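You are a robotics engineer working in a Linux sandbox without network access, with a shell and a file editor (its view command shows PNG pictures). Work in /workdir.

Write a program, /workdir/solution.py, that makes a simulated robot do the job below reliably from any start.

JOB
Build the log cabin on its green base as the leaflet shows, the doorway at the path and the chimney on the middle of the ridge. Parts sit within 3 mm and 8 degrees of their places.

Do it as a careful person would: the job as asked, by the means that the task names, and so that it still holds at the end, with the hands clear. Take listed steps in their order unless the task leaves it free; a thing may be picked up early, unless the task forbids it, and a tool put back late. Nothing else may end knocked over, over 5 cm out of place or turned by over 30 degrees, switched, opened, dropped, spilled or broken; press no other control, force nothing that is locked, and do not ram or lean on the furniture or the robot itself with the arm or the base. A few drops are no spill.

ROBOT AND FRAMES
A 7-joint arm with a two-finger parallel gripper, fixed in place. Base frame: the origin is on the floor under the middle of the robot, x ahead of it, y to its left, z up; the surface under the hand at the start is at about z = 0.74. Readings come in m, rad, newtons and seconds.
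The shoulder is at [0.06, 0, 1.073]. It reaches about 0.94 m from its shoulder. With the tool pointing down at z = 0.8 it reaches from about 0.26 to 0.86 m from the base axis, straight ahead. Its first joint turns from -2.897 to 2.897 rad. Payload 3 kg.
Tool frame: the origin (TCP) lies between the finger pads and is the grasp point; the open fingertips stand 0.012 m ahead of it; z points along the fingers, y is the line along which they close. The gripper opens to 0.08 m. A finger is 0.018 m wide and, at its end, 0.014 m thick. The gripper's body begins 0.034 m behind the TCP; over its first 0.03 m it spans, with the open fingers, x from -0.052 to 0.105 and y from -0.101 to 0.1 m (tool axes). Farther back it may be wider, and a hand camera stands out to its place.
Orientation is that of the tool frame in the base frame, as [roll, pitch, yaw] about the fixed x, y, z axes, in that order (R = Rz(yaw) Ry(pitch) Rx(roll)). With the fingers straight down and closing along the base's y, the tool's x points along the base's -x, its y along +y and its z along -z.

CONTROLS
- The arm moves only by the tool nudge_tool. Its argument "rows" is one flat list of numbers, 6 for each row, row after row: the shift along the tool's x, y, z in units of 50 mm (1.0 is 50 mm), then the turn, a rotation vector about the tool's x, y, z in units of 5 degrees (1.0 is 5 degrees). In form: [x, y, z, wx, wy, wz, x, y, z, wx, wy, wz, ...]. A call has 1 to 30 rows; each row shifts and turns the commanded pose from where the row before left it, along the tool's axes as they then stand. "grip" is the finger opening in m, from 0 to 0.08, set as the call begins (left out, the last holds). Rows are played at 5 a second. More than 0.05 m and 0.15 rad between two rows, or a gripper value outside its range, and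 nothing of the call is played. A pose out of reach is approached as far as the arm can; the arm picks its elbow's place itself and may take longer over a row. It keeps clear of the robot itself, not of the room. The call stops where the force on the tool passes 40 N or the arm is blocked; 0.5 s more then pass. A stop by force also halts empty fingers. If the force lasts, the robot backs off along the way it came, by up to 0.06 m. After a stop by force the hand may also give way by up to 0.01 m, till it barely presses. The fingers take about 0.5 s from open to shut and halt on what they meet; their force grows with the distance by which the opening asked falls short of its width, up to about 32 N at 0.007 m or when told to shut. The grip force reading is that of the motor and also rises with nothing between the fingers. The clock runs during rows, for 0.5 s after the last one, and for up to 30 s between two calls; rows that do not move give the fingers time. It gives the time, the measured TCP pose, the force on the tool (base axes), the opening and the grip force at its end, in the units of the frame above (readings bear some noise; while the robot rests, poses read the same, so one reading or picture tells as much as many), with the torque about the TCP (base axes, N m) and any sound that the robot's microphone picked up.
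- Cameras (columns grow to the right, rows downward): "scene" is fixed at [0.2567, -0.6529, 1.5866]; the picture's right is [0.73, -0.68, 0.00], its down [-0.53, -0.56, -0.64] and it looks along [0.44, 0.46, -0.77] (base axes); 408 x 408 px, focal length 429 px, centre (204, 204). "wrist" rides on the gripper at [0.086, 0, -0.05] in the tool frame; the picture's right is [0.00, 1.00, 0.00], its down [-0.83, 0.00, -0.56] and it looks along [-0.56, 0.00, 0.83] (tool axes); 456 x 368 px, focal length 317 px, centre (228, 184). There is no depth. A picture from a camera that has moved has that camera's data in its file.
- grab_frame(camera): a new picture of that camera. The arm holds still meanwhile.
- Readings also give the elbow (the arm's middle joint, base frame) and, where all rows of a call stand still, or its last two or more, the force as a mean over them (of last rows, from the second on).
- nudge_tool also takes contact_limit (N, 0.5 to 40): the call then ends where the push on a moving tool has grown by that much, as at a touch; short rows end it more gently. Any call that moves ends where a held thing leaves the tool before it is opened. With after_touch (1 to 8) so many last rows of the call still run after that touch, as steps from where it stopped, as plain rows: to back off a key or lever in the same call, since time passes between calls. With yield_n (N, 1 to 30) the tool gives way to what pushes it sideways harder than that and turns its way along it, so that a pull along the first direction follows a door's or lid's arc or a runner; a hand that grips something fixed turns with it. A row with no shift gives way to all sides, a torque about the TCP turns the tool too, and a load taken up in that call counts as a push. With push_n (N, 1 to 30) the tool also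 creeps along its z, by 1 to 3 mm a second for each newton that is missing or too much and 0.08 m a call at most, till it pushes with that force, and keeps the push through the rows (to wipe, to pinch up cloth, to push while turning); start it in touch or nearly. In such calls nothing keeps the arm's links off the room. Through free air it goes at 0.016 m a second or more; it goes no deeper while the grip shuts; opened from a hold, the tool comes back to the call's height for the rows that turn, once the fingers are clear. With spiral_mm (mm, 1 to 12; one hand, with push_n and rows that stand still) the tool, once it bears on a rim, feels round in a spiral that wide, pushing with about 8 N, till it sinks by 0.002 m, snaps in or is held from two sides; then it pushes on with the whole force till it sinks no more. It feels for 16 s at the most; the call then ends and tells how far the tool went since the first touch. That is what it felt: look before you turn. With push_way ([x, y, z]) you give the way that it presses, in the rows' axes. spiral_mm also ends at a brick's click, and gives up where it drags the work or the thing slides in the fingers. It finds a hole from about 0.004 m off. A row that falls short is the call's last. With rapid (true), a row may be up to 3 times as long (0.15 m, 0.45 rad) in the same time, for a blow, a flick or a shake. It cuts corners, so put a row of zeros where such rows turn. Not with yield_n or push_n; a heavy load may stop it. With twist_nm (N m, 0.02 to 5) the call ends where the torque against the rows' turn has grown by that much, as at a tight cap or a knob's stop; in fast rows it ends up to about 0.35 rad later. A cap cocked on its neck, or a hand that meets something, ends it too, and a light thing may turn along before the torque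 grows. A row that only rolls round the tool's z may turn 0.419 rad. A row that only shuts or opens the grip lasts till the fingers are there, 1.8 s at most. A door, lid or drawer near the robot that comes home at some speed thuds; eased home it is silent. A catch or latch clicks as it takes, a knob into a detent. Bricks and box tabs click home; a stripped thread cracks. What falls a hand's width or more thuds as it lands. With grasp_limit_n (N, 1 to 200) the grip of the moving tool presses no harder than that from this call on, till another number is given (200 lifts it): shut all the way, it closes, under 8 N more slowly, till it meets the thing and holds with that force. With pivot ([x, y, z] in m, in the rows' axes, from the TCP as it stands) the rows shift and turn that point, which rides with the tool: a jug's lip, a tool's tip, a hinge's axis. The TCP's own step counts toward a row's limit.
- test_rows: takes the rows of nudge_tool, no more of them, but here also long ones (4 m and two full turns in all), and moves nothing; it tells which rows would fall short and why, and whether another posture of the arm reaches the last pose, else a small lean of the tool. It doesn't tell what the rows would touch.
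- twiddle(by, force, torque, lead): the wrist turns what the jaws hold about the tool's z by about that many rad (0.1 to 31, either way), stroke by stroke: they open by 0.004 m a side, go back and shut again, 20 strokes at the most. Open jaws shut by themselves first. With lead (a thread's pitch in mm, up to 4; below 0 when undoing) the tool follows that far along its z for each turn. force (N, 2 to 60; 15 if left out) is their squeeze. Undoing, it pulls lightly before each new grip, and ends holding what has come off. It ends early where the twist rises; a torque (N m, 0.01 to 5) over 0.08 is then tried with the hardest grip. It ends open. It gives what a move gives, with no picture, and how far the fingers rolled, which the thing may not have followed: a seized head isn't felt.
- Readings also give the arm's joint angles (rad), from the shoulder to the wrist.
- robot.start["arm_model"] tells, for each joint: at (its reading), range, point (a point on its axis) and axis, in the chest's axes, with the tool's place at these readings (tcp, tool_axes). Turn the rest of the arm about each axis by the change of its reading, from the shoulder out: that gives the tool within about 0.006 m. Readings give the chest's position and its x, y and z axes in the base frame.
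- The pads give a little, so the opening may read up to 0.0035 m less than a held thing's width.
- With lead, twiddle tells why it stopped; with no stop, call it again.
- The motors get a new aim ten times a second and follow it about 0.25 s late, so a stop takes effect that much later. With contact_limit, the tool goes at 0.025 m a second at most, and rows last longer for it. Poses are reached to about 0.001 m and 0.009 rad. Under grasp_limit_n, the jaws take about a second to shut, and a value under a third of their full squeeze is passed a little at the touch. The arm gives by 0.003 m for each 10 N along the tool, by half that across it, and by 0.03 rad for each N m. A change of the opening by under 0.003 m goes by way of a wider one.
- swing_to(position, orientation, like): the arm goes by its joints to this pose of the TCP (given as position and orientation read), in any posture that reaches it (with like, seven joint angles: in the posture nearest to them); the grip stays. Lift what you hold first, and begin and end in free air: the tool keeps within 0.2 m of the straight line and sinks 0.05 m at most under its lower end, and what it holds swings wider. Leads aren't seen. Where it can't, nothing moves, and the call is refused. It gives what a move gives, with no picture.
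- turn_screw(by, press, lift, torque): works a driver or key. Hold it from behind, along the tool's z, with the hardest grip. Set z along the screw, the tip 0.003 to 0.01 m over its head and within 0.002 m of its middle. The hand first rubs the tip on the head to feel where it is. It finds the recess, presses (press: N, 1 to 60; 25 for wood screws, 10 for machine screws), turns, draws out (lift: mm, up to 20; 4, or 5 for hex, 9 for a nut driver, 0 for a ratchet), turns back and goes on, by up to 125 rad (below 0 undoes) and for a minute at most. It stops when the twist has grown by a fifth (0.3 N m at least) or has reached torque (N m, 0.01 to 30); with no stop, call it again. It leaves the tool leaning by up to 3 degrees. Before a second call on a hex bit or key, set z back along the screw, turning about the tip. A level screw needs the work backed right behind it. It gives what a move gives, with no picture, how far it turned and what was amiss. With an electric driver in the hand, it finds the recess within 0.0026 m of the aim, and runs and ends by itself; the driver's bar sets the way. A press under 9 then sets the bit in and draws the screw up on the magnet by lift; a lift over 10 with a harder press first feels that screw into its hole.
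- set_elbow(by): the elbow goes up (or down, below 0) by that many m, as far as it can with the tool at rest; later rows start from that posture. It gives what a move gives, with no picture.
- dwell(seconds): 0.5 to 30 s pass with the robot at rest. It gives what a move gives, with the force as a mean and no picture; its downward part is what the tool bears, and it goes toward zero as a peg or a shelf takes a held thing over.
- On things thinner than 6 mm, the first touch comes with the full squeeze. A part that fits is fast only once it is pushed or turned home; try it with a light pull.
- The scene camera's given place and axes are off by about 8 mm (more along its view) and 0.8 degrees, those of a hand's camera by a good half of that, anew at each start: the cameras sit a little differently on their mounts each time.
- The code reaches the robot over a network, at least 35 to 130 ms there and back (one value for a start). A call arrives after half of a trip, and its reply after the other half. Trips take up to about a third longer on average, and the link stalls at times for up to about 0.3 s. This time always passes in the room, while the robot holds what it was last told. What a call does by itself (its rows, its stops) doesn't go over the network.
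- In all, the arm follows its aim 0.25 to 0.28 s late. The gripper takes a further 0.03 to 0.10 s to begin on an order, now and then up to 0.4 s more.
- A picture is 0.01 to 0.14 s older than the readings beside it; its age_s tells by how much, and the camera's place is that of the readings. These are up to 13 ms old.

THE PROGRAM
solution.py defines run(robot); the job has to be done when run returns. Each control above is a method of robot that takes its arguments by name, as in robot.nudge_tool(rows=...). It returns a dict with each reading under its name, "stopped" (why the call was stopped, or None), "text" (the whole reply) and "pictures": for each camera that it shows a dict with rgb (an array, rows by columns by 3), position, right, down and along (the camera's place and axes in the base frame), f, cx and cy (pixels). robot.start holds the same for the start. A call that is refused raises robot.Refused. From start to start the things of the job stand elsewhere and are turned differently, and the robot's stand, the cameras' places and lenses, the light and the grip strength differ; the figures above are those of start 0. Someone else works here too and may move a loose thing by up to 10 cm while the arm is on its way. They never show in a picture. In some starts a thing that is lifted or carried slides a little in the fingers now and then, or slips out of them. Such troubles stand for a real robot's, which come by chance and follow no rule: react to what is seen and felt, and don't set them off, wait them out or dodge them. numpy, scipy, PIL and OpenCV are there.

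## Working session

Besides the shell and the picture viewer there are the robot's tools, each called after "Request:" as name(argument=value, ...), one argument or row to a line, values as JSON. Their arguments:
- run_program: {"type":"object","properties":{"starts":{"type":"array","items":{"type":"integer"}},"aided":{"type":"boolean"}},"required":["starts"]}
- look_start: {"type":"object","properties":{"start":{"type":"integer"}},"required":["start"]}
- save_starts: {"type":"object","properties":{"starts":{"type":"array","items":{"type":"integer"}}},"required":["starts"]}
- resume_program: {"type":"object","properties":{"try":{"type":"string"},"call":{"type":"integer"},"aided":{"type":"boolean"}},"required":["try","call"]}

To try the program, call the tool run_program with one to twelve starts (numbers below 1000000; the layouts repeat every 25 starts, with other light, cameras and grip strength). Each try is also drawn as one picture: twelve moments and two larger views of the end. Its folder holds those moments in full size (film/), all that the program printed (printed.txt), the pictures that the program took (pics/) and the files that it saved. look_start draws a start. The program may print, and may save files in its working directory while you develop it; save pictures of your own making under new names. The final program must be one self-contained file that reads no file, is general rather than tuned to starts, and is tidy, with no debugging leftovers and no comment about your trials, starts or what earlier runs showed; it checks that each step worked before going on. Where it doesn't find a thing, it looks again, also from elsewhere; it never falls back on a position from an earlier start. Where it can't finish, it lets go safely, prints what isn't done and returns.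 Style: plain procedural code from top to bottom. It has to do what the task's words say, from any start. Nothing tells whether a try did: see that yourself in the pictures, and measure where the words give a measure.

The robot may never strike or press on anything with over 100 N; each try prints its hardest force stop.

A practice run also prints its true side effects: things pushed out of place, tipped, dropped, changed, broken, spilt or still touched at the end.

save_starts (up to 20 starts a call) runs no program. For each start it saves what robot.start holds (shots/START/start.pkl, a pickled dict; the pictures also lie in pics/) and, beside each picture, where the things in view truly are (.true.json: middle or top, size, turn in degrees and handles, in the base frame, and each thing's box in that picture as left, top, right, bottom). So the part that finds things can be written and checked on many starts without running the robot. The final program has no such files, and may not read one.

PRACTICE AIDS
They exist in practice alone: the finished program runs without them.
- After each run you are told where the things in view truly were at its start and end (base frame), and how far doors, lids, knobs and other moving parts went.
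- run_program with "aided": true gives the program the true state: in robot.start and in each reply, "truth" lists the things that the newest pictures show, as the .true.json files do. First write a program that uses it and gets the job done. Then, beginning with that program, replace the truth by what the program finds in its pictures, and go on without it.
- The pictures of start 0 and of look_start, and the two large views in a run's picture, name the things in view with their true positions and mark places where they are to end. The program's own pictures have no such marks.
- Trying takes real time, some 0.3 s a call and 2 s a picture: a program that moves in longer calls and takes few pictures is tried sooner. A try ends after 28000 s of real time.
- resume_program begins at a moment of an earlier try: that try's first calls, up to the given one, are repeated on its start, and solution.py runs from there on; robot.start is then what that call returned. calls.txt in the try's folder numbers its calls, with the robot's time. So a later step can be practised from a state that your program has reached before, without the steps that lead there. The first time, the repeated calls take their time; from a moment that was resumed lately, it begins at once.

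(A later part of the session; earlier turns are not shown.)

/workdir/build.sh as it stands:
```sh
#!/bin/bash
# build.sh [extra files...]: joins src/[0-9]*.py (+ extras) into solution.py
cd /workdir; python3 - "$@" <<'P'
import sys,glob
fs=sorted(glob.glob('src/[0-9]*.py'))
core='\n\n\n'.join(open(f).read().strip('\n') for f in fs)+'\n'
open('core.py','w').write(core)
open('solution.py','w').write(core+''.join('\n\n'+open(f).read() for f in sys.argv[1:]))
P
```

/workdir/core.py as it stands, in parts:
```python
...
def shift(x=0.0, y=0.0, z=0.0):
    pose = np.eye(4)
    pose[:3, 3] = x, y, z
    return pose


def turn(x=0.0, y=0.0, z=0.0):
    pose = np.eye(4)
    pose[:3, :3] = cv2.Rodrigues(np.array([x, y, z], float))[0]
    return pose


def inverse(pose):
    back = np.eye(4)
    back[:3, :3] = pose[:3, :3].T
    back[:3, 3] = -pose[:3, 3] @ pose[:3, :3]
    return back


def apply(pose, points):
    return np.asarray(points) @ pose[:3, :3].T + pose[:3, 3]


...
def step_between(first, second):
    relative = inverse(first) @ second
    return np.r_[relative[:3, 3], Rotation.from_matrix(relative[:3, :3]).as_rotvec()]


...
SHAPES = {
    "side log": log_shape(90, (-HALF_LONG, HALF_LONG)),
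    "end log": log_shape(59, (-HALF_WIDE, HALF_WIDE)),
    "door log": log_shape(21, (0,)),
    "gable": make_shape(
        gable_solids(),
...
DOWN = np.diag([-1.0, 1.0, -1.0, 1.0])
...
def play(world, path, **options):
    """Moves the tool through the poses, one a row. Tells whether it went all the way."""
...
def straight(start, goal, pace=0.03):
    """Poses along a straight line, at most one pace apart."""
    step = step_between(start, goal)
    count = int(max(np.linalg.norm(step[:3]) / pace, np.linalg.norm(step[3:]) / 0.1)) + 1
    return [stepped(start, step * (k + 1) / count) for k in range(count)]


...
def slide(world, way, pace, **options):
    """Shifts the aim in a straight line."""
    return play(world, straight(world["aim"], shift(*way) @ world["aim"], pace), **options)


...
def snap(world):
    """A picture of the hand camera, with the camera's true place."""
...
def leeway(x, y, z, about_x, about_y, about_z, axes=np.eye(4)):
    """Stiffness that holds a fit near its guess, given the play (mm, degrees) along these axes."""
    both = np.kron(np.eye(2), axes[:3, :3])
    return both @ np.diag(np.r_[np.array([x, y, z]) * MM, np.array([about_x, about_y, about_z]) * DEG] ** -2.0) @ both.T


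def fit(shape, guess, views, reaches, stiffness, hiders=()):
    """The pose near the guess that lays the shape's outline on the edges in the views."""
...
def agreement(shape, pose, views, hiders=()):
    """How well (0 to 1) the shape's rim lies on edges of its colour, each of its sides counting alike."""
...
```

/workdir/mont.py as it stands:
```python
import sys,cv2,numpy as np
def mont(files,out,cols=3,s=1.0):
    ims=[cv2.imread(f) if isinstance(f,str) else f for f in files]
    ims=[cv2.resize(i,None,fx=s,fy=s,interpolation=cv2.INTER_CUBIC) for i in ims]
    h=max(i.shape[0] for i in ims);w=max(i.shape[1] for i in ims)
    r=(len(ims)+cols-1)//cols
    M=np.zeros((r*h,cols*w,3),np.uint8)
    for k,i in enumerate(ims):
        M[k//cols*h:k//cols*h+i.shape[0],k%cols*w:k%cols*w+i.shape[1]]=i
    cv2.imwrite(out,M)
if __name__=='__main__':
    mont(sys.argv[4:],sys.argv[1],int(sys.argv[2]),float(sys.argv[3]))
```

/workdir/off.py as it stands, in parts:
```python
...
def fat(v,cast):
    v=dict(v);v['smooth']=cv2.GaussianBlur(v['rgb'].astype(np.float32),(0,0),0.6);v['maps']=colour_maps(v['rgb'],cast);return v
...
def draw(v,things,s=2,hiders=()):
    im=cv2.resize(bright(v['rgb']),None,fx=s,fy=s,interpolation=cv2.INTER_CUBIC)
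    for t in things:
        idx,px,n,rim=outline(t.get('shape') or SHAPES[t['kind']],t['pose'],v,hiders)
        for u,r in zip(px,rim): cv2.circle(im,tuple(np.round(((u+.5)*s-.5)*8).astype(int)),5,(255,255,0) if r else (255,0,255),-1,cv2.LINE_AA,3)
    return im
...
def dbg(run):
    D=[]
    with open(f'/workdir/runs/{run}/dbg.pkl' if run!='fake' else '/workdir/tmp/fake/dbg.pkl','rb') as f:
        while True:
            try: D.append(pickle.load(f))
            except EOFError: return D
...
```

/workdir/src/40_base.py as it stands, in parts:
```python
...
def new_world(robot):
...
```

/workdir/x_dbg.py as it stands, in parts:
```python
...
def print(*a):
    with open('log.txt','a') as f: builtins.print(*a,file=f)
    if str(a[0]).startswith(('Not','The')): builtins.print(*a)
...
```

View /workdir/tmp/a.png

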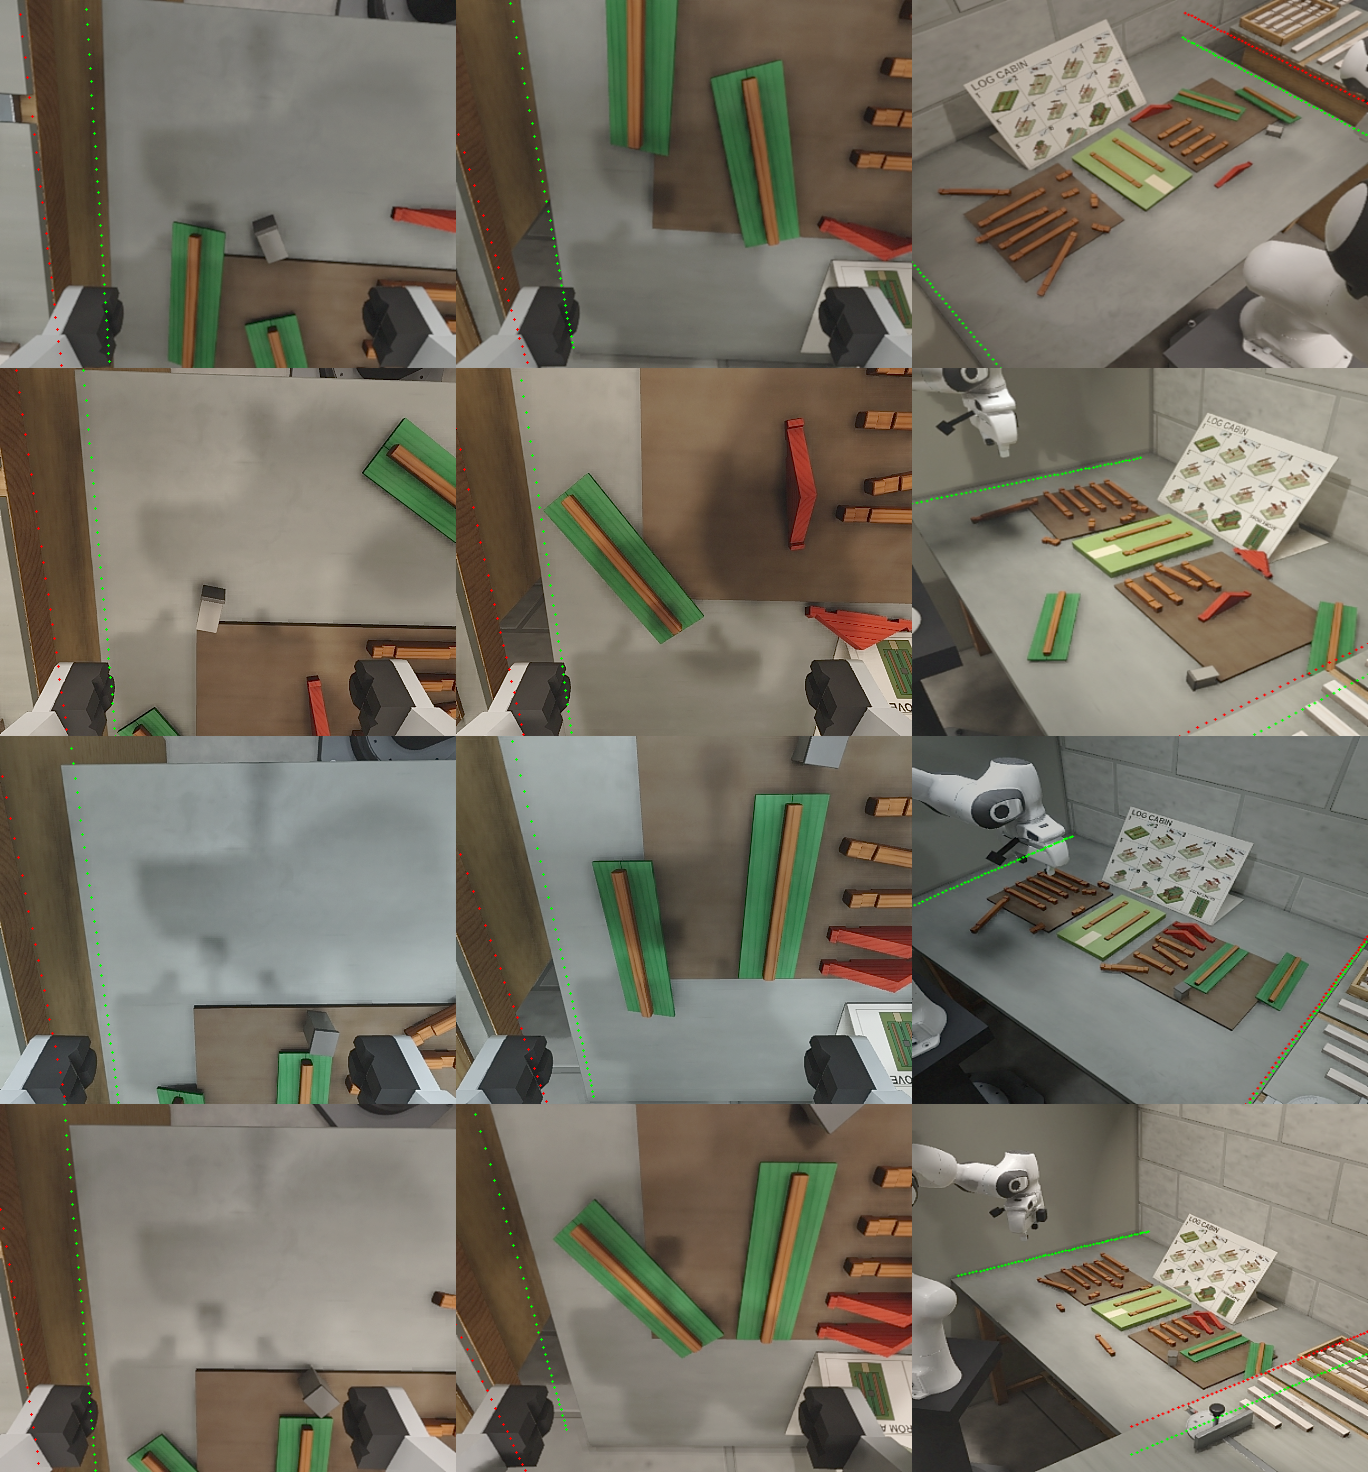

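```bash
cd /workdir && cat > x_probe.py <<'E'
np.set_printoptions(precision=4,suppress=True)
def run(robot):
    w=new_world(robot)
    R=turn(z=-np.pi/2)@DOWN
    def go(T,**k): return play(w,straight(w['aim'],T)+[T],**k)
    for x in (.45,.62):
        go(shift(x,-.55,.95)@R,grip=0)
        go(shift(x,-.585,.825)@R,contact_limit=3)
        slide(w,(0,-.07,0),.0015,contact_limit=3);print('side',w['tool'][:3,3]-(0,.009,.012),w['reading']['stopped'],w['reading']['ft_torque'])
        y=w['tool'][1,3]
        slide(w,(0,.01,0),.01);go(shift(x,y+.01,.9)@R);go(shift(x,y-.012,.88)@R,contact_limit=3)
        slide(w,(0,0,-.05),.0015,contact_limit=3);print('top',w['tool'][:3,3]-(0,.009,.012),w['reading']['stopped'])
        slide(w,(0,0,.08),.02);snap(w)
    go(shift(.55,-.5,1.05)@R,grip=.08);snap(w)
E
./build.sh x_probe.py
```

```text
(no output)
```

Request:
run_program(
  starts=[0],
)

```text
start 0: the program ran to its end; ended at 48 s after 21 calls; force stops 0; side effects: none; picture: runs/016_start0/film.png
truly, at the start (base frame, m): cabin base middle [0.694, -0.036, 0.757], turned -92.0 degrees; side wall log middle [0.648, 0.264, 0.759], turned -91.0 degrees; side wall log middle [0.693, 0.264, 0.759], turned -91.0 degrees; side wall log middle [0.738, 0.263, 0.759], turned -91.0 degrees; side wall log middle [0.858, 0.253, 0.755], turned 35.0 degrees; end wall log middle [0.5, -0.203, 0.75], turned 102.0 degrees; door log middle [0.619, 0.124, 0.759], turned 0.0 degrees; end wall log middle [0.602, -0.229, 0.759], turned -90.0 degrees; door log middle [0.699, 0.12, 0.759], turned -91.0 degrees; end wall log middle [0.647, -0.229, 0.759], turned -90.0 degrees; door log middle [0.753, 0.129, 0.759], turned 56.0 degrees; end wall log middle [0.692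, -0.229, 0.759], turned -90.0 degrees; cabin gable middle [0.737, -0.229, 0.77], turned -90.0 degrees; roof panel middle [0.601, -0.373, 0.76], turned 174.0 degrees; cabin gable middle [0.843, -0.334, 0.767], turned 0.0 degrees; roof panel middle [0.646, -0.476, 0.76], turned -6.0 degrees
truly, at the end (base frame, m): cabin base middle [0.694, -0.036, 0.757], turned -92.0 degrees; side wall log middle [0.533, 0.307, 0.758], turned -108.0 degrees; side wall log middle [0.603, 0.265, 0.759], turned -91.0 degrees; side wall log middle [0.648, 0.264, 0.759], turned -91.0 degrees; side wall log middle [0.693, 0.264, 0.759], turned -91.0 degrees; side wall log middle [0.738, 0.263, 0.759], turned -91.0 degrees; side wall log middle [0.858, 0.253, 0.755], turned 35.0 degrees; door log middle [0.566, 0.156, 0.759], turned 115.0 degrees; end wall log middle [0.5, -0.203, 0.75], turned 102.0 degrees; door log middle [0.619, 0.124, 0.759], turned 0.0 degrees; end wall log middle [0.602, -0.229, 0.759], turned -90.0 degrees; door log middle [0.699, 0.12, 0.759], turned -91.0 degrees; end wall log middle [0.647, -0.229, 0.759], turned -90.0 degrees; door log middle [0.753, 0.129, 0.759], turned 56.0 degrees; end wall log middle [0.692, -0.229, 0.759], turned -90.0 degrees; cabin gable middle [0.737, -0.229, 0.77], turned -90.0 degrees
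side [ 0.4499 -0.6101  0.8135] stopped in row 13: the force on the tool changed by as much as was asked; the commanded pose now lies on the row's line, as far along as the tool got [-0.03, 0.02, -0.09]
top [ 0.45   -0.62    0.8545] stopped in row 12: the force on the tool changed by as much as was asked; the commanded pose now lies on the row's line, as far along as the tool got
side [ 0.6154 -0.5954  0.8305] None [0.01, -0.03, -0.02]
top [ 0.6185 -0.591   0.8323] None
```

```bash
cd /workdir; cat > tmp/t9.py <<'E'
import sys; sys.path.insert(0,'/workdir')
from off import *
D=dbg('015_start7');ims=[]
for i in (8,81,82,83,114,115,129,130,144,145):
    d=D[i];v=fat(d['view'],d['cast']);sh=SHAPES[d['part']['kind']];tool=v['tool'];hold=inverse(tool)@d['ref'];R=[]
    t=time.time();L=np.ptp(apply(hold,sh['corners'])[:,0])/2
    for x in np.arange(-int(L/.005),int(L/.005)+1)*.005:
        for z in (0,.004,.008):
            g=tool@shift(x,0,z)@hold
            p=fit(sh,g,[v],(16,10,6,3,2),leeway(20,.3,20,.1,5,.2,inverse(hold)))
            R.append((agreement(sh,p,[v]),p))
    R.sort(key=lambda r:-r[0])
    print(i,d['part']['kind'],*[(round(r[0],2).item(),(step_between(np.eye(4),inverse(tool)@r[1]@inverse(hold))/U)[[0,2,4]].round(1).tolist()) for r in R[:3]],round(time.time()-t,1))
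    if i in (82,114,115,145): ims.append(draw(v,[dict(kind=d['part']['kind'],pose=R[0][1])],1))
mont(ims,'tmp/a.png',4,.9)
E
python3 tmp/t9.py
```

```text
8 door log (0.58, [-1.2, -0.3, -2.4]) (0.58, [-1.1, -0.3, -2.4]) (0.58, [-1.1, -0.4, -2.4]) 0.1
81 door log (0.71, [0.3, -0.1, -0.4]) (0.71, [0.3, -0.1, -0.4]) (0.7, [0.3, -0.1, -0.3]) 0.1
82 door log (0.69, [1.0, 1.8, -1.0]) (0.68, [0.9, 1.8, -1.1]) (0.68, [0.9, 1.8, -1.0]) 0.1
83 door log (0.6, [-0.6, 2.7, -2.1]) (0.6, [-0.5, 2.7, -2.1]) (0.6, [-0.5, 2.7, -2.1]) 0.1
114 end log (0.81, [-0.1, 6.9, 0.1]) (0.8, [-0.1, 6.8, -0.0]) (0.8, [-0.1, 6.8, 0.0]) 0.9
115 end log (0.59, [-0.3, 6.9, -0.3]) (0.59, [-0.3, 6.9, -0.3]) (0.59, [-0.3, 6.9, -0.2]) 0.8
129 end log (0.83, [1.1, 6.1, 0.2]) (0.83, [1.1, 6.0, 0.2]) (0.83, [1.1, 6.0, 0.2]) 0.8
130 end log (0.58, [0.5, 5.7, -0.4]) (0.57, [0.4, 5.8, -0.2]) (0.57, [0.4, 5.8, -0.2]) 0.8
144 side log (0.96, [82.0, 1.5, -1.0]) (0.96, [45.1, 0.6, -0.8]) (0.95, [65.1, 1.1, -1.0]) 1.2
145 side log (0.89, [35.5, 0.2, -0.5]) (0.88, [35.5, 0.2, -0.5]) (0.87, [60.5, 0.6, -0.5]) 1.1
```

View /workdir/tmp/a.png

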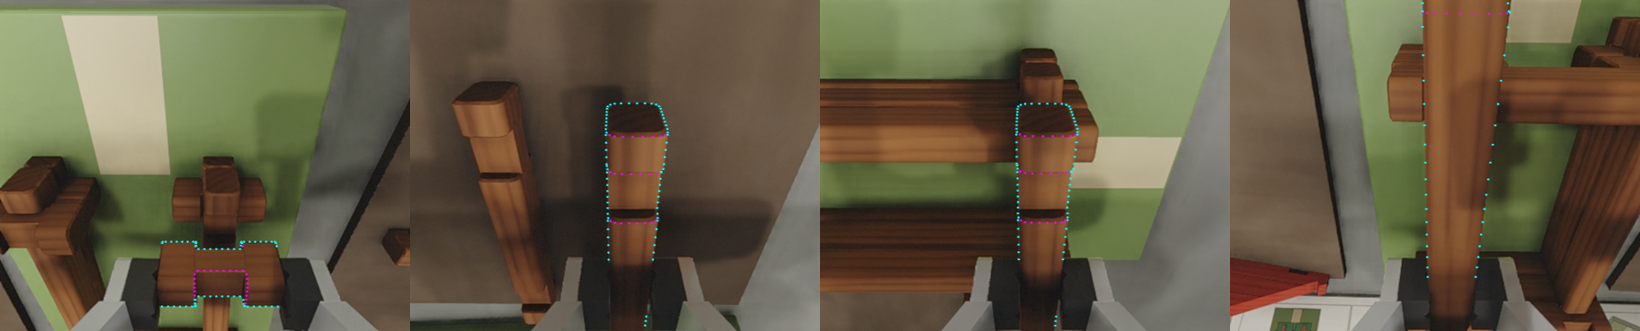

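```bash
cd /workdir && wc -l src/*.py && cat build.sh x_dbg.py lg.sh
```

```text
  259 src/10_kit.py
  169 src/20_arm.py
  242 src/30_see.py
   72 src/40_base.py
  171 src/50_find.py
   55 src/55_survey.py
  119 src/60_plan.py
  114 src/70_move.py
   56 src/80_run.py
 1257 total
#!/bin/bash
# build.sh [extra files...]: joins src/[0-9]*.py (+ extras) into solution.py
cd /workdir; python3 - "$@" <<'P'
import sys,glob
fs=sorted(glob.glob('src/[0-9]*.py'))
core='\n\n\n'.join(open(f).read().strip('\n') for f in fs)+'\n'
open('core.py','w').write(core)
open('solution.py','w').write(core+''.join('\n\n'+open(f).read() for f in sys.argv[1:]))
P
import pickle,builtins,traceback
U=np.repeat([MM,DEG],3)
np.set_printoptions(precision=2,suppress=True,linewidth=200)
DBG=[]
def print(*a):
    with open('log.txt','a') as f: builtins.print(*a,file=f)
    if str(a[0]).startswith(('Not','The')): builtins.print(*a)
def slim(v): return {k:v[k] for k in ('rgb','nominal','camera','f','centre','tool','fingers')}
def lite(t): return {k:t[k] for k in t if k!='shape' or t['kind']=='board'}
def debug(w,tag,view,part,ref,*more):
    print('  ',len(DBG),tag,step_between(ref,part['pose'])/U,np.round(part.get('scores',0),2),*[np.round(m*1.0,3) for m in more])
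    DBG.append(0)
    with open('dbg.pkl','ab') as f: pickle.dump(dict(tag=tag,view=slim(view),part=lite(part),ref=ref,cast=w['cast'],mount=w['mount'],base=w['base']['pose'],leaflet=w['leaflet']['pose'],built=[lite(t) for t in w['built']],loose=[lite(t) for t in w['loose']],boards=w['boards'] if len(DBG)==1 else None,clock=w['reading']['clock'],shoulder=w['shoulder'],lens=w['lens'],table=w['table']),f)
def finish(w):
    b=w['base']['pose'];away=heading(w['leaflet']['pose'][:3,0])
    for yaw in (60,-60):
        v=look(w,apply(b,(0,0,.05)),.24,away+yaw*DEG,58*DEG)
        debug(w,'end',v,w['base'],b)
_run=run
def run(robot):
    try: _run(robot)
    except Exception as e:
        print(traceback.format_exc());builtins.print('CRASH',repr(e)[:200])
#!/bin/bash
sed 's/stopped in row/row/; s/: the force on the tool//; s/changed by.*/touch/; s/  */ /g; s/\[ /[/g' /workdir/runs/$1/log.txt
```

```bash
cd /workdir && cat src/10_kit.py src/20_arm.py
```

```text
"""Builds the toy log cabin on its green base, in the order of the leaflet.

Parts are found by fitting their outlines to pictures of the hand camera.
Poses are 4 x 4 matrices. Shapes are given in mm, everything else in m and rad.
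"""
from itertools import product

import cv2
import numpy as np
from scipy.optimize import linprog
from scipy.spatial.transform import Rotation

MM = 0.001
DEG = np.pi / 180


# ---------------------------------------------------------------- geometry

def shift(x=0.0, y=0.0, z=0.0):
    pose = np.eye(4)
    pose[:3, 3] = x, y, z
    return pose


def turn(x=0.0, y=0.0, z=0.0):
    pose = np.eye(4)
    pose[:3, :3] = cv2.Rodrigues(np.array([x, y, z], float))[0]
    return pose


def inverse(pose):
    back = np.eye(4)
    back[:3, :3] = pose[:3, :3].T
    back[:3, 3] = -pose[:3, 3] @ pose[:3, :3]
    return back


def apply(pose, points):
    return np.asarray(points) @ pose[:3, :3].T + pose[:3, 3]


def stepped(pose, step):
    """The pose after a shift and a turn (six numbers) in its own axes."""
    return pose @ shift(*step[:3]) @ turn(*step[3:])


def step_between(first, second):
    relative = inverse(first) @ second
    return np.r_[relative[:3, 3], Rotation.from_matrix(relative[:3, :3]).as_rotvec()]


def gap_between(first, second):
    """Distance and angle between two poses."""
    step = step_between(first, second)
    return np.linalg.norm(step[:3]), np.linalg.norm(step[3:])


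def heading(vector):
    return np.arctan2(vector[1], vector[0])


def wrap(angle, middle=0.0):
    return (angle - middle + np.pi) % (2 * np.pi) - np.pi + middle


def ramp(value, low, high):
    return np.clip((value - low) / (high - low), 0, 1)


def grid(*axes):
    return np.stack(np.meshgrid(*axes, indexing="ij"), -1).reshape(-1, len(axes))


def prism(polygon, axis, low, high, colour=None):
    """A convex solid: a polygon drawn out along one axis."""
    polygon = np.array(polygon, float)
    if cv2.contourArea(polygon.astype(np.float32), True) < 0:
        polygon = polygon[::-1]
    sides = np.roll(polygon, -1, 0) - polygon
    normals = np.insert(np.c_[sides[:, 1], -sides[:, 0]], axis, 0, 1)
    normals /= np.linalg.norm(normals, axis=1)[:, None]
    near, far = (np.insert(polygon, axis, end, 1) * MM for end in (low, high))
    along = np.eye(3)[axis]
    edges = []
    for i in range(len(polygon)):
        edges += [(near[i], far[i], normals[i - 1], normals[i]),
                  (near[i - 1], near[i], normals[i - 1], -along),
                  (far[i - 1], far[i], normals[i - 1], along)]
    planes = np.vstack([np.c_[normals, (normals * near).sum(1)],
                        np.r_[-along, -low * MM], np.r_[along, high * MM]])
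    return {"planes": planes, "edges": np.array(edges), "corners": np.vstack([near, far]),
            "colour": colour}


def box(x0, x1, y0, y1, z0, z1, colour=None):
    return prism([(y0, z0), (y1, z0), (y1, z1), (y0, z1)], 0, min(x0, x1), max(x0, x1), colour)


def outside(solid, points):
    """How far points lie outside a solid (below zero: inside)."""
    return (points @ solid["planes"][:, :3].T - solid["planes"][:, 3]).max(1)


def first_hit(solids, eye, points):
    """Where the rays from the eye meet the solids; 1 is at the points themselves."""
    first = np.full(len(points), np.inf)
    for solid in solids:
        normals, offsets = solid["planes"][:, :3], solid["planes"][:, 3]
        slope = normals @ (points - eye).T + 1e-15
        meet = (offsets - normals @ eye)[:, None] / slope
        enter = np.where(slope < 0, meet, 0).max(0)
        leave = np.where(slope > 0, meet, np.inf).min(0)
        first = np.where(enter < leave, np.minimum(first, enter), first)
    return first


# ---------------------------------------------------------------- the kit

COURSE = 9.5        # rise from one layer of logs to the next
HALF_LONG = 71      # from the cabin's middle to an end wall
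HALF_WIDE = 40      # from the cabin's middle to a side wall
LAWN = 24           # height of the base
BOARD = 8.8         # height of the boards that the parts are laid out on
APEX = 42.6         # height of a gable
EAVE = 58.4         # from a gable's middle to the lip that holds the roof
SLOPE = 30.4 * DEG


def rounded(half, bottom, top, radius):
    """Cross-section of a log."""
    centres = [(half - radius, top - radius), (radius - half, top - radius),
               (radius - half, bottom + radius), (half - radius, bottom + radius)]
    return np.array([(y + radius * np.cos(a), z + radius * np.sin(a))
                     for k, (y, z) in enumerate(centres)
                     for a in (k + np.linspace(0, 1, 4)) * np.pi / 2])


def log_solids(half, notches, y=0, sill=False):
    section = rounded(7.1, -9.45, 9.45, 2.7)
    if sill:
        section = np.vstack([section[:8], [(-7.1, 0), (7.1, 0)]])
    cuts = [0.4 - half] + [x + side for x in notches for side in (-8.4, 8.4)] + [half - 0.4]
    thick = [prism(section + (y, 0), 0, a, b, "wood") for a, b in zip(cuts[::2], cuts[1::2])]
    return thick + [box(a, b, y - 7.1, y + 7.1, 0 if sill else -4.5, 4.5, "wood")
                    for a, b in zip(cuts[1::2], cuts[2::2])]


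def gable_solids():
    def top(x):
        return x, APEX - abs(x) * np.tan(SLOPE)

    wing = [[(31.8, 4.7), (48.4, 4.7), top(48.4), top(31.8)],
            [(48.4, 0), (EAVE, 0), top(EAVE), top(48.4)],
            [(EAVE, 0), (65.8, 0), (65.8, 9.5), (60.4, 12.6), top(EAVE)]]
    polygons = [[(-31.8, 0), (31.8, 0), top(31.8), top(0), top(-31.8)]]
    polygons += [np.array(polygon) * (side, 1) for polygon in wing for side in (-1, 1)]
    return [prism(np.array(polygon) - (0, APEX / 2), 1, -7.1, 7.1, "red") for polygon in polygons]


def make_shape(solids, hull, flips):
    """Solids with points along their edges, a coarser hull, and the half turns that keep them alike."""
    samples, colours = [], []
    for solid in solids:
        for start, end, normal_a, normal_b in solid["edges"]:
            length = np.linalg.norm(end - start)
            count = int(np.clip(round(length / (2 * MM)), 1, 8 + length / (6 * MM)))
            points = start + (end - start) * (np.arange(count)[:, None] + 0.5) / count
            for other in solids:
                if other is not solid:
                    points = points[outside(other, points) > (0.1 * MM if other["colour"] == solid["colour"] else -0.1 * MM)]
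            samples += [(point, (end - start) / length, normal_a, normal_b) for point in points]
            colours += [solid["colour"]] * len(points)
    corners = np.vstack([solid["corners"] for solid in hull])
    return {"solids": solids, "hull": hull, "samples": np.array(samples),
            "colours": np.array(colours), "corners": corners,
            "radius": np.linalg.norm(corners, axis=1).max(),
            "alike": [np.eye(4)] + [turn(*np.pi * np.eye(3)[axis]) for axis in flips]}


def log_shape(half, notches):
    return make_shape(log_solids(half, notches), [box(-half, half, -7, 7, -9.5, 9.5)], (0, 1, 2))


# Each part has its origin in the middle, x along its length (the chimney: along its groove)
# and z up. The base has it on the lawn under the cabin's middle, with the path towards -x,
# the leaflet in the middle of its foot, with x pointing away from the reader.
SHAPES = {
    "side log": log_shape(90, (-HALF_LONG, HALF_LONG)),
    "end log": log_shape(59, (-HALF_WIDE, HALF_WIDE)),
    "door log": log_shape(21, (0,)),
    "gable": make_shape(
        gable_solids(),
        [prism([(-66, -21.3), (66, -21.3), (66, -10), (0, 21.3), (-66, -10)], 1, -7, 7)], (2,)),
    "roof panel": make_shape(
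        [box(-101.7, 101.7, -32.3, 32.3, -5.5, -1.5, "green"),
         prism(rounded(6.4, -1.5, 11.6, 2.9), 0, -94.6, 94.6, "wood"),
         box(50, 61, -17.5, 17.5, -11.5, -5.5, "wood"),
         box(-61, -50, -17.5, 17.5, -11.5, -5.5, "wood")],
        [box(-102, 102, -32.5, 32.5, -5.5, -1.5), box(-95, 95, -6.5, 6.5, -1.5, 11.5),
         box(-61, 61, -17.5, 17.5, -11.5, -5.5)], (2,)),
    "chimney": make_shape(
        [box(-13.4, 13.4, -15.1, 15.1, 16.7, 21.5, "grey")]
        + [prism([(0, -13.4), (y, -21.5), (y, 16.7), (0, 16.7)], 0, -11.9, 11.9, "grey")
           for y in (-13.9, 13.9)],
        [box(-13.5, 13.5, -15.2, 15.2, 16.7, 21.5), box(-12, 12, -14, 14, -21.5, 16.7)], (2,)),
    "base": make_shape(
        [box(-149, 119.2, -84.2, 84.2, -LAWN, 0, "lawn"), box(-148.5, -79, -17, 17, -1, 0.2, "path")]
        + log_solids(90, (-HALF_LONG, HALF_LONG), -HALF_WIDE, sill=True)
        + log_solids(90, (-HALF_LONG, HALF_LONG), HALF_WIDE, sill=True),
        [box(-150, 120, -85, 85, -LAWN, 0), box(-90, 90, -47, -33, 0, 9.5),
         box(-90, 90, 33, 47, 0, 9.5)], ()),
    "leaflet": make_shape(
        [prism([(0, 0), (2, 0), (150, 259), (148, 260)], 1, -210, 210, "paper")],
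        [prism([(0, 0), (190, 0), (152, 260), (148, 260)], 1, -210, 210)], ()),
}

# The ways in which a part may lie, the upright one first.
ON_SIDE, HALF_TURN = turn(x=np.pi / 2), turn(z=np.pi)
LIES = {
    "side log": [np.eye(4), ON_SIDE],
    "end log": [np.eye(4), ON_SIDE],
    "door log": [np.eye(4), ON_SIDE],
    "gable": [turn(x=angle * DEG) for angle in (0, 35, -35, 90, -90)],
    "roof panel": [turn(x=angle * DEG) for angle in (0, 156, -156)],
    "chimney": [np.eye(4), turn(x=np.pi), turn(x=88 * DEG), turn(y=88 * DEG)],
}


def make_thing(kind, pose):
    return {"kind": kind, "shape": SHAPES[kind], "pose": pose}


def hulls(things):
    return [(thing["shape"]["hull"], thing["pose"]) for thing in things]


def building_steps():
    """The leaflet's steps: each part with its pose on the base."""
    def across(x, y, z):
        return shift(x * MM, y * MM, z * MM) @ turn(z=np.pi / 2)

    steps = []
    for layer in (1, 3, 5):
        z = layer * COURSE
        if layer < 5:
            steps += [("door log", across(-HALF_LONG, y, z)) for y in (-HALF_WIDE, HALF_WIDE)]
        else:
            steps += [("end log", across(-HALF_LONG, 0, z))]
        steps += [("end log", across(HALF_LONG, 0, z))]
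        steps += [("side log", shift(0, y * MM, (z + COURSE) * MM)) for y in (-HALF_WIDE, HALF_WIDE)]
    steps += [("gable", across(x, 0, 6 * COURSE + APEX / 2)) for x in (HALF_LONG, -HALF_LONG)]
    ridge = shift(z=(6 * COURSE + APEX) * MM)
    down_slope = EAVE / np.cos(SLOPE) - 33.5
    steps += [("roof panel", ridge @ turn(x=-side * SLOPE) @ shift(0, side * down_slope * MM, 5.5 * MM))
              for side in (1, -1)]
    return steps + [("chimney", ridge @ shift(z=(4 / np.cos(SLOPE) + 13.4) * MM))]


STEPS = building_steps()
# ---------------------------------------------------------------- the arm

DOWN = np.diag([-1.0, 1.0, -1.0, 1.0])
TIP = 12 * MM       # from the grasp point to the fingertips
WIDE_OPEN = 0.08


def hand_body_points():
    """Points on the palm, the cameras and the wrist, in the tool frame."""
    palm = [(x, y, min(-34, 11 - abs(y) / 2)) for x in (-20, 0, 20) for y in np.linspace(-101, 101, 21)]
    flanks = grid((-30, 30), np.linspace(-103, 103, 9), (-60, -85, -112))
    camera = [(x, y, z) for x, z in ((35, -34), (52, -34), (70, -36), (88, -44), (106, -59), (106, -88))
              for y in (-16, 0, 16)]
    bracket = [(x, y, z) for x, z in ((-36, -36), (-53, -45), (-53, -70)) for y in (-36, -18, 0, 18, 36)]
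    wrist = [(55 * np.cos(a), 55 * np.sin(a), z)
             for a in np.arange(12) * np.pi / 6 for z in (-130, -180, -230, -290)]
    return np.vstack([palm, flanks, camera, bracket, wrist]) * MM


HAND_BODY = hand_body_points()
FINGER_GRID = grid((-9, -3, 3, 9), (0, 0.5, 1), (12, 6, 0, -10, -22)) * (MM, 1, MM)


def finger_points(opening):
    points = FINGER_GRID.copy()
    points[:, 1] = opening / 2 + points[:, 1] * (14 * MM + 0.26 * (TIP - points[:, 2]))
    return np.vstack([points, points * (1, -1, 1)])


def finger_solids(opening):
    """The fingers, a little enlarged, for masking them out of pictures."""
    inner = opening / MM / 2 - 0.8
    section = np.array([(inner, 13.5), (inner + 16, 13.5), (inner + 22, -6), (inner + 40, -40), (inner, -40)])
    return [prism(section * (side, 1), 0, -11.5, 11.5) for side in (-1, 1)]


def tool_pose(reading):
    pose = shift(*reading["position"])
    pose[:3, :3] = Rotation.from_euler("xyz", reading["orientation"]).as_matrix()
    return pose


def arm_posture(world, pose):
    """Distance from shoulder to wrist, and the hand's turn away from the arm's plane."""
    along = pose[:3, 2]
    arm = pose[:3, 3] - 0.207 * along - world["shoulder"]
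    out = arm - (arm @ along) * along
    stretch = np.hypot(np.linalg.norm(out) - 0.088, arm @ along)
    return stretch, wrap(np.arctan2(-out @ pose[:3, 1], -out @ pose[:3, 0]), 45 * DEG)


def reachable(world, pose):
    stretch, twist = arm_posture(world, pose)
    return 0.235 < stretch < 0.708 and -104 * DEG < twist < 194 * DEG


def clearance(world, points, ignore=None):
    """Least distance from points to the table, its surroundings and the things on it."""
    least = points[:, 2].min() - world["table"]
    on_bench = apply(inverse(world["leaflet"]["pose"]), points)
    least = min(least, 0.53 - on_bench[:, 1].max(), 0.66 + on_bench[:, 1].min(), 0.2 - on_bench[:, 0].max())
    low, high = points.min(0), points.max(0)
    for thing in [world["leaflet"], world["base"]] + world["boards"] + world["loose"] + world["built"]:
        shape = thing["shape"]
        corners = apply(thing["pose"], shape["corners"])
        if thing is not ignore and max((corners.min(0) - high).max(), (low - corners.max(0)).max()) < least:
            local = apply(inverse(thing["pose"]), points)
            least = min([least] + [outside(solid, local).min() for solid in shape["hull"]])
    return least


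def hand_clearance(world, pose, opening, ignore=None):
    return clearance(world, apply(pose, np.vstack([HAND_BODY, finger_points(opening)])), ignore)


def play(world, path, **options):
    """Moves the tool through the poses, one a row. Tells whether it went all the way."""
    for first in range(0, len(path), 30):
        poses = [world["aim"]] + path[first:first + 30]
        steps = np.array([step_between(a, b) for a, b in zip(poses, poses[1:])])
        rows = steps / np.repeat([0.05, 5 * DEG], 3)
        reading = world["robot"].nudge_tool(rows=rows.round(6).ravel().tolist(), **options)
        world.update(reading=reading, tool=tool_pose(reading), aim=poses[-1])
        distance, angle = gap_between(world["tool"], world["aim"])
        if reading["stopped"] or distance > 8 * MM or angle > 3 * DEG:
            world["aim"] = world["tool"]
            return False
    return True


def straight(start, goal, pace=0.03):
    """Poses along a straight line, at most one pace apart."""
    step = step_between(start, goal)
    count = int(max(np.linalg.norm(step[:3]) / pace, np.linalg.norm(step[3:]) / 0.1)) + 1
    return [stepped(start, step * (k + 1) / count) for k in range(count)]


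def polar(pose):
    """A tool pose as bearing, radius, height, turn about the vertical and lean (two numbers)."""
    lean = np.cross((0, 0, -1), pose[:3, 2])
    lean *= np.arccos(np.clip(-pose[2, 2], -1, 1)) / max(np.linalg.norm(lean), 1e-9)
    bearing = heading(pose[:3, 3])
    yaw = wrap(heading(-(turn(*-lean) @ pose)[:3, 0]), bearing + 45 * DEG)
    return np.array([bearing, np.hypot(*pose[:2, 3]), pose[2, 3], yaw, lean[0], lean[1]])


def sweep(start, goal):
    """Poses on an arc round the robot that turns the wrist the way its joint allows."""
    first, change = polar(start), polar(goal) - polar(start)
    way = np.linalg.norm([change[0] * (first[1] + max(change[1], 0)), change[1], change[2]])
    count = int(max(way / 0.045, (abs(change[3]) + np.linalg.norm(change[4:])) / 0.14)) + 1
    path = []
    for k in range(count):
        bearing, radius, z, yaw, lean_x, lean_y = first + change * (k + 1) / count
        path.append(shift(radius * np.cos(bearing), radius * np.sin(bearing), z)
                    @ turn(lean_x, lean_y) @ turn(z=yaw) @ DOWN)
    return path


def drawn_in(world, pose):
    """The pose, moved towards or away from the robot as far as the arm's length asks for."""
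    outward = pose[:2, 3] / np.linalg.norm(pose[:2, 3])
    for _ in range(60):
        stretch = arm_posture(world, pose)[0]
        if 0.23 < stretch < 0.711:
            break
        pose = shift(*outward * np.sign(0.5 - stretch) * 3 * MM) @ pose
    return pose


def travel(world, goal, load=None, **options):
    """Goes to the goal on the lowest way that keeps the hand and its load (points) clear."""
    start = world["aim"]
    points = np.vstack([HAND_BODY, finger_points(options.get("grip", world["reading"]["gripper_width"]))])
    if load is not None:
        points = np.vstack([points, load])
    best, best_room = None, -np.inf
    for height in min(start[2, 3], goal[2, 3]) + np.arange(0, 0.25, 0.02):
        up, over = (drawn_in(world, shift(z=max(0, height - pose[2, 3])) @ pose) for pose in (start, goal))
        across = [drawn_in(world, pose) for pose in sweep(up, over)]
        checks = [pose for a, b in zip([up] + across, across) for pose in straight(a, b, 0.016)]
        room = min(clearance(world, apply(pose, points)) for pose in checks)
        if room > best_room + MM:
            rise = straight(start, up) if gap_between(start, up)[0] > 0.1 * MM else []
            best, best_room = rise + across + straight(over, goal), room
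        if room > 14 * MM:
            break
    return play(world, best + [goal], **options)


def steer(world, goal, points, tolerance):
    """Corrects the aim until these points of the tool frame stand where the goal puts them."""
    for _ in range(8):
        errors = (apply(world["tool"], points) - apply(goal, points)) * (1, 1, 0.5)
        if np.linalg.norm(errors, axis=1).max() < tolerance:
            break
        if not play(world, [stepped(world["aim"], 0.6 * step_between(world["tool"], goal))]):
            return False
    return True


def slide(world, way, pace, **options):
    """Shifts the aim in a straight line."""
    return play(world, straight(world["aim"], shift(*way) @ world["aim"], pace), **options)


def set_grip(world, opening):
    play(world, [world["aim"]] * 4, grip=opening)
    return world["reading"]["gripper_width"]
```

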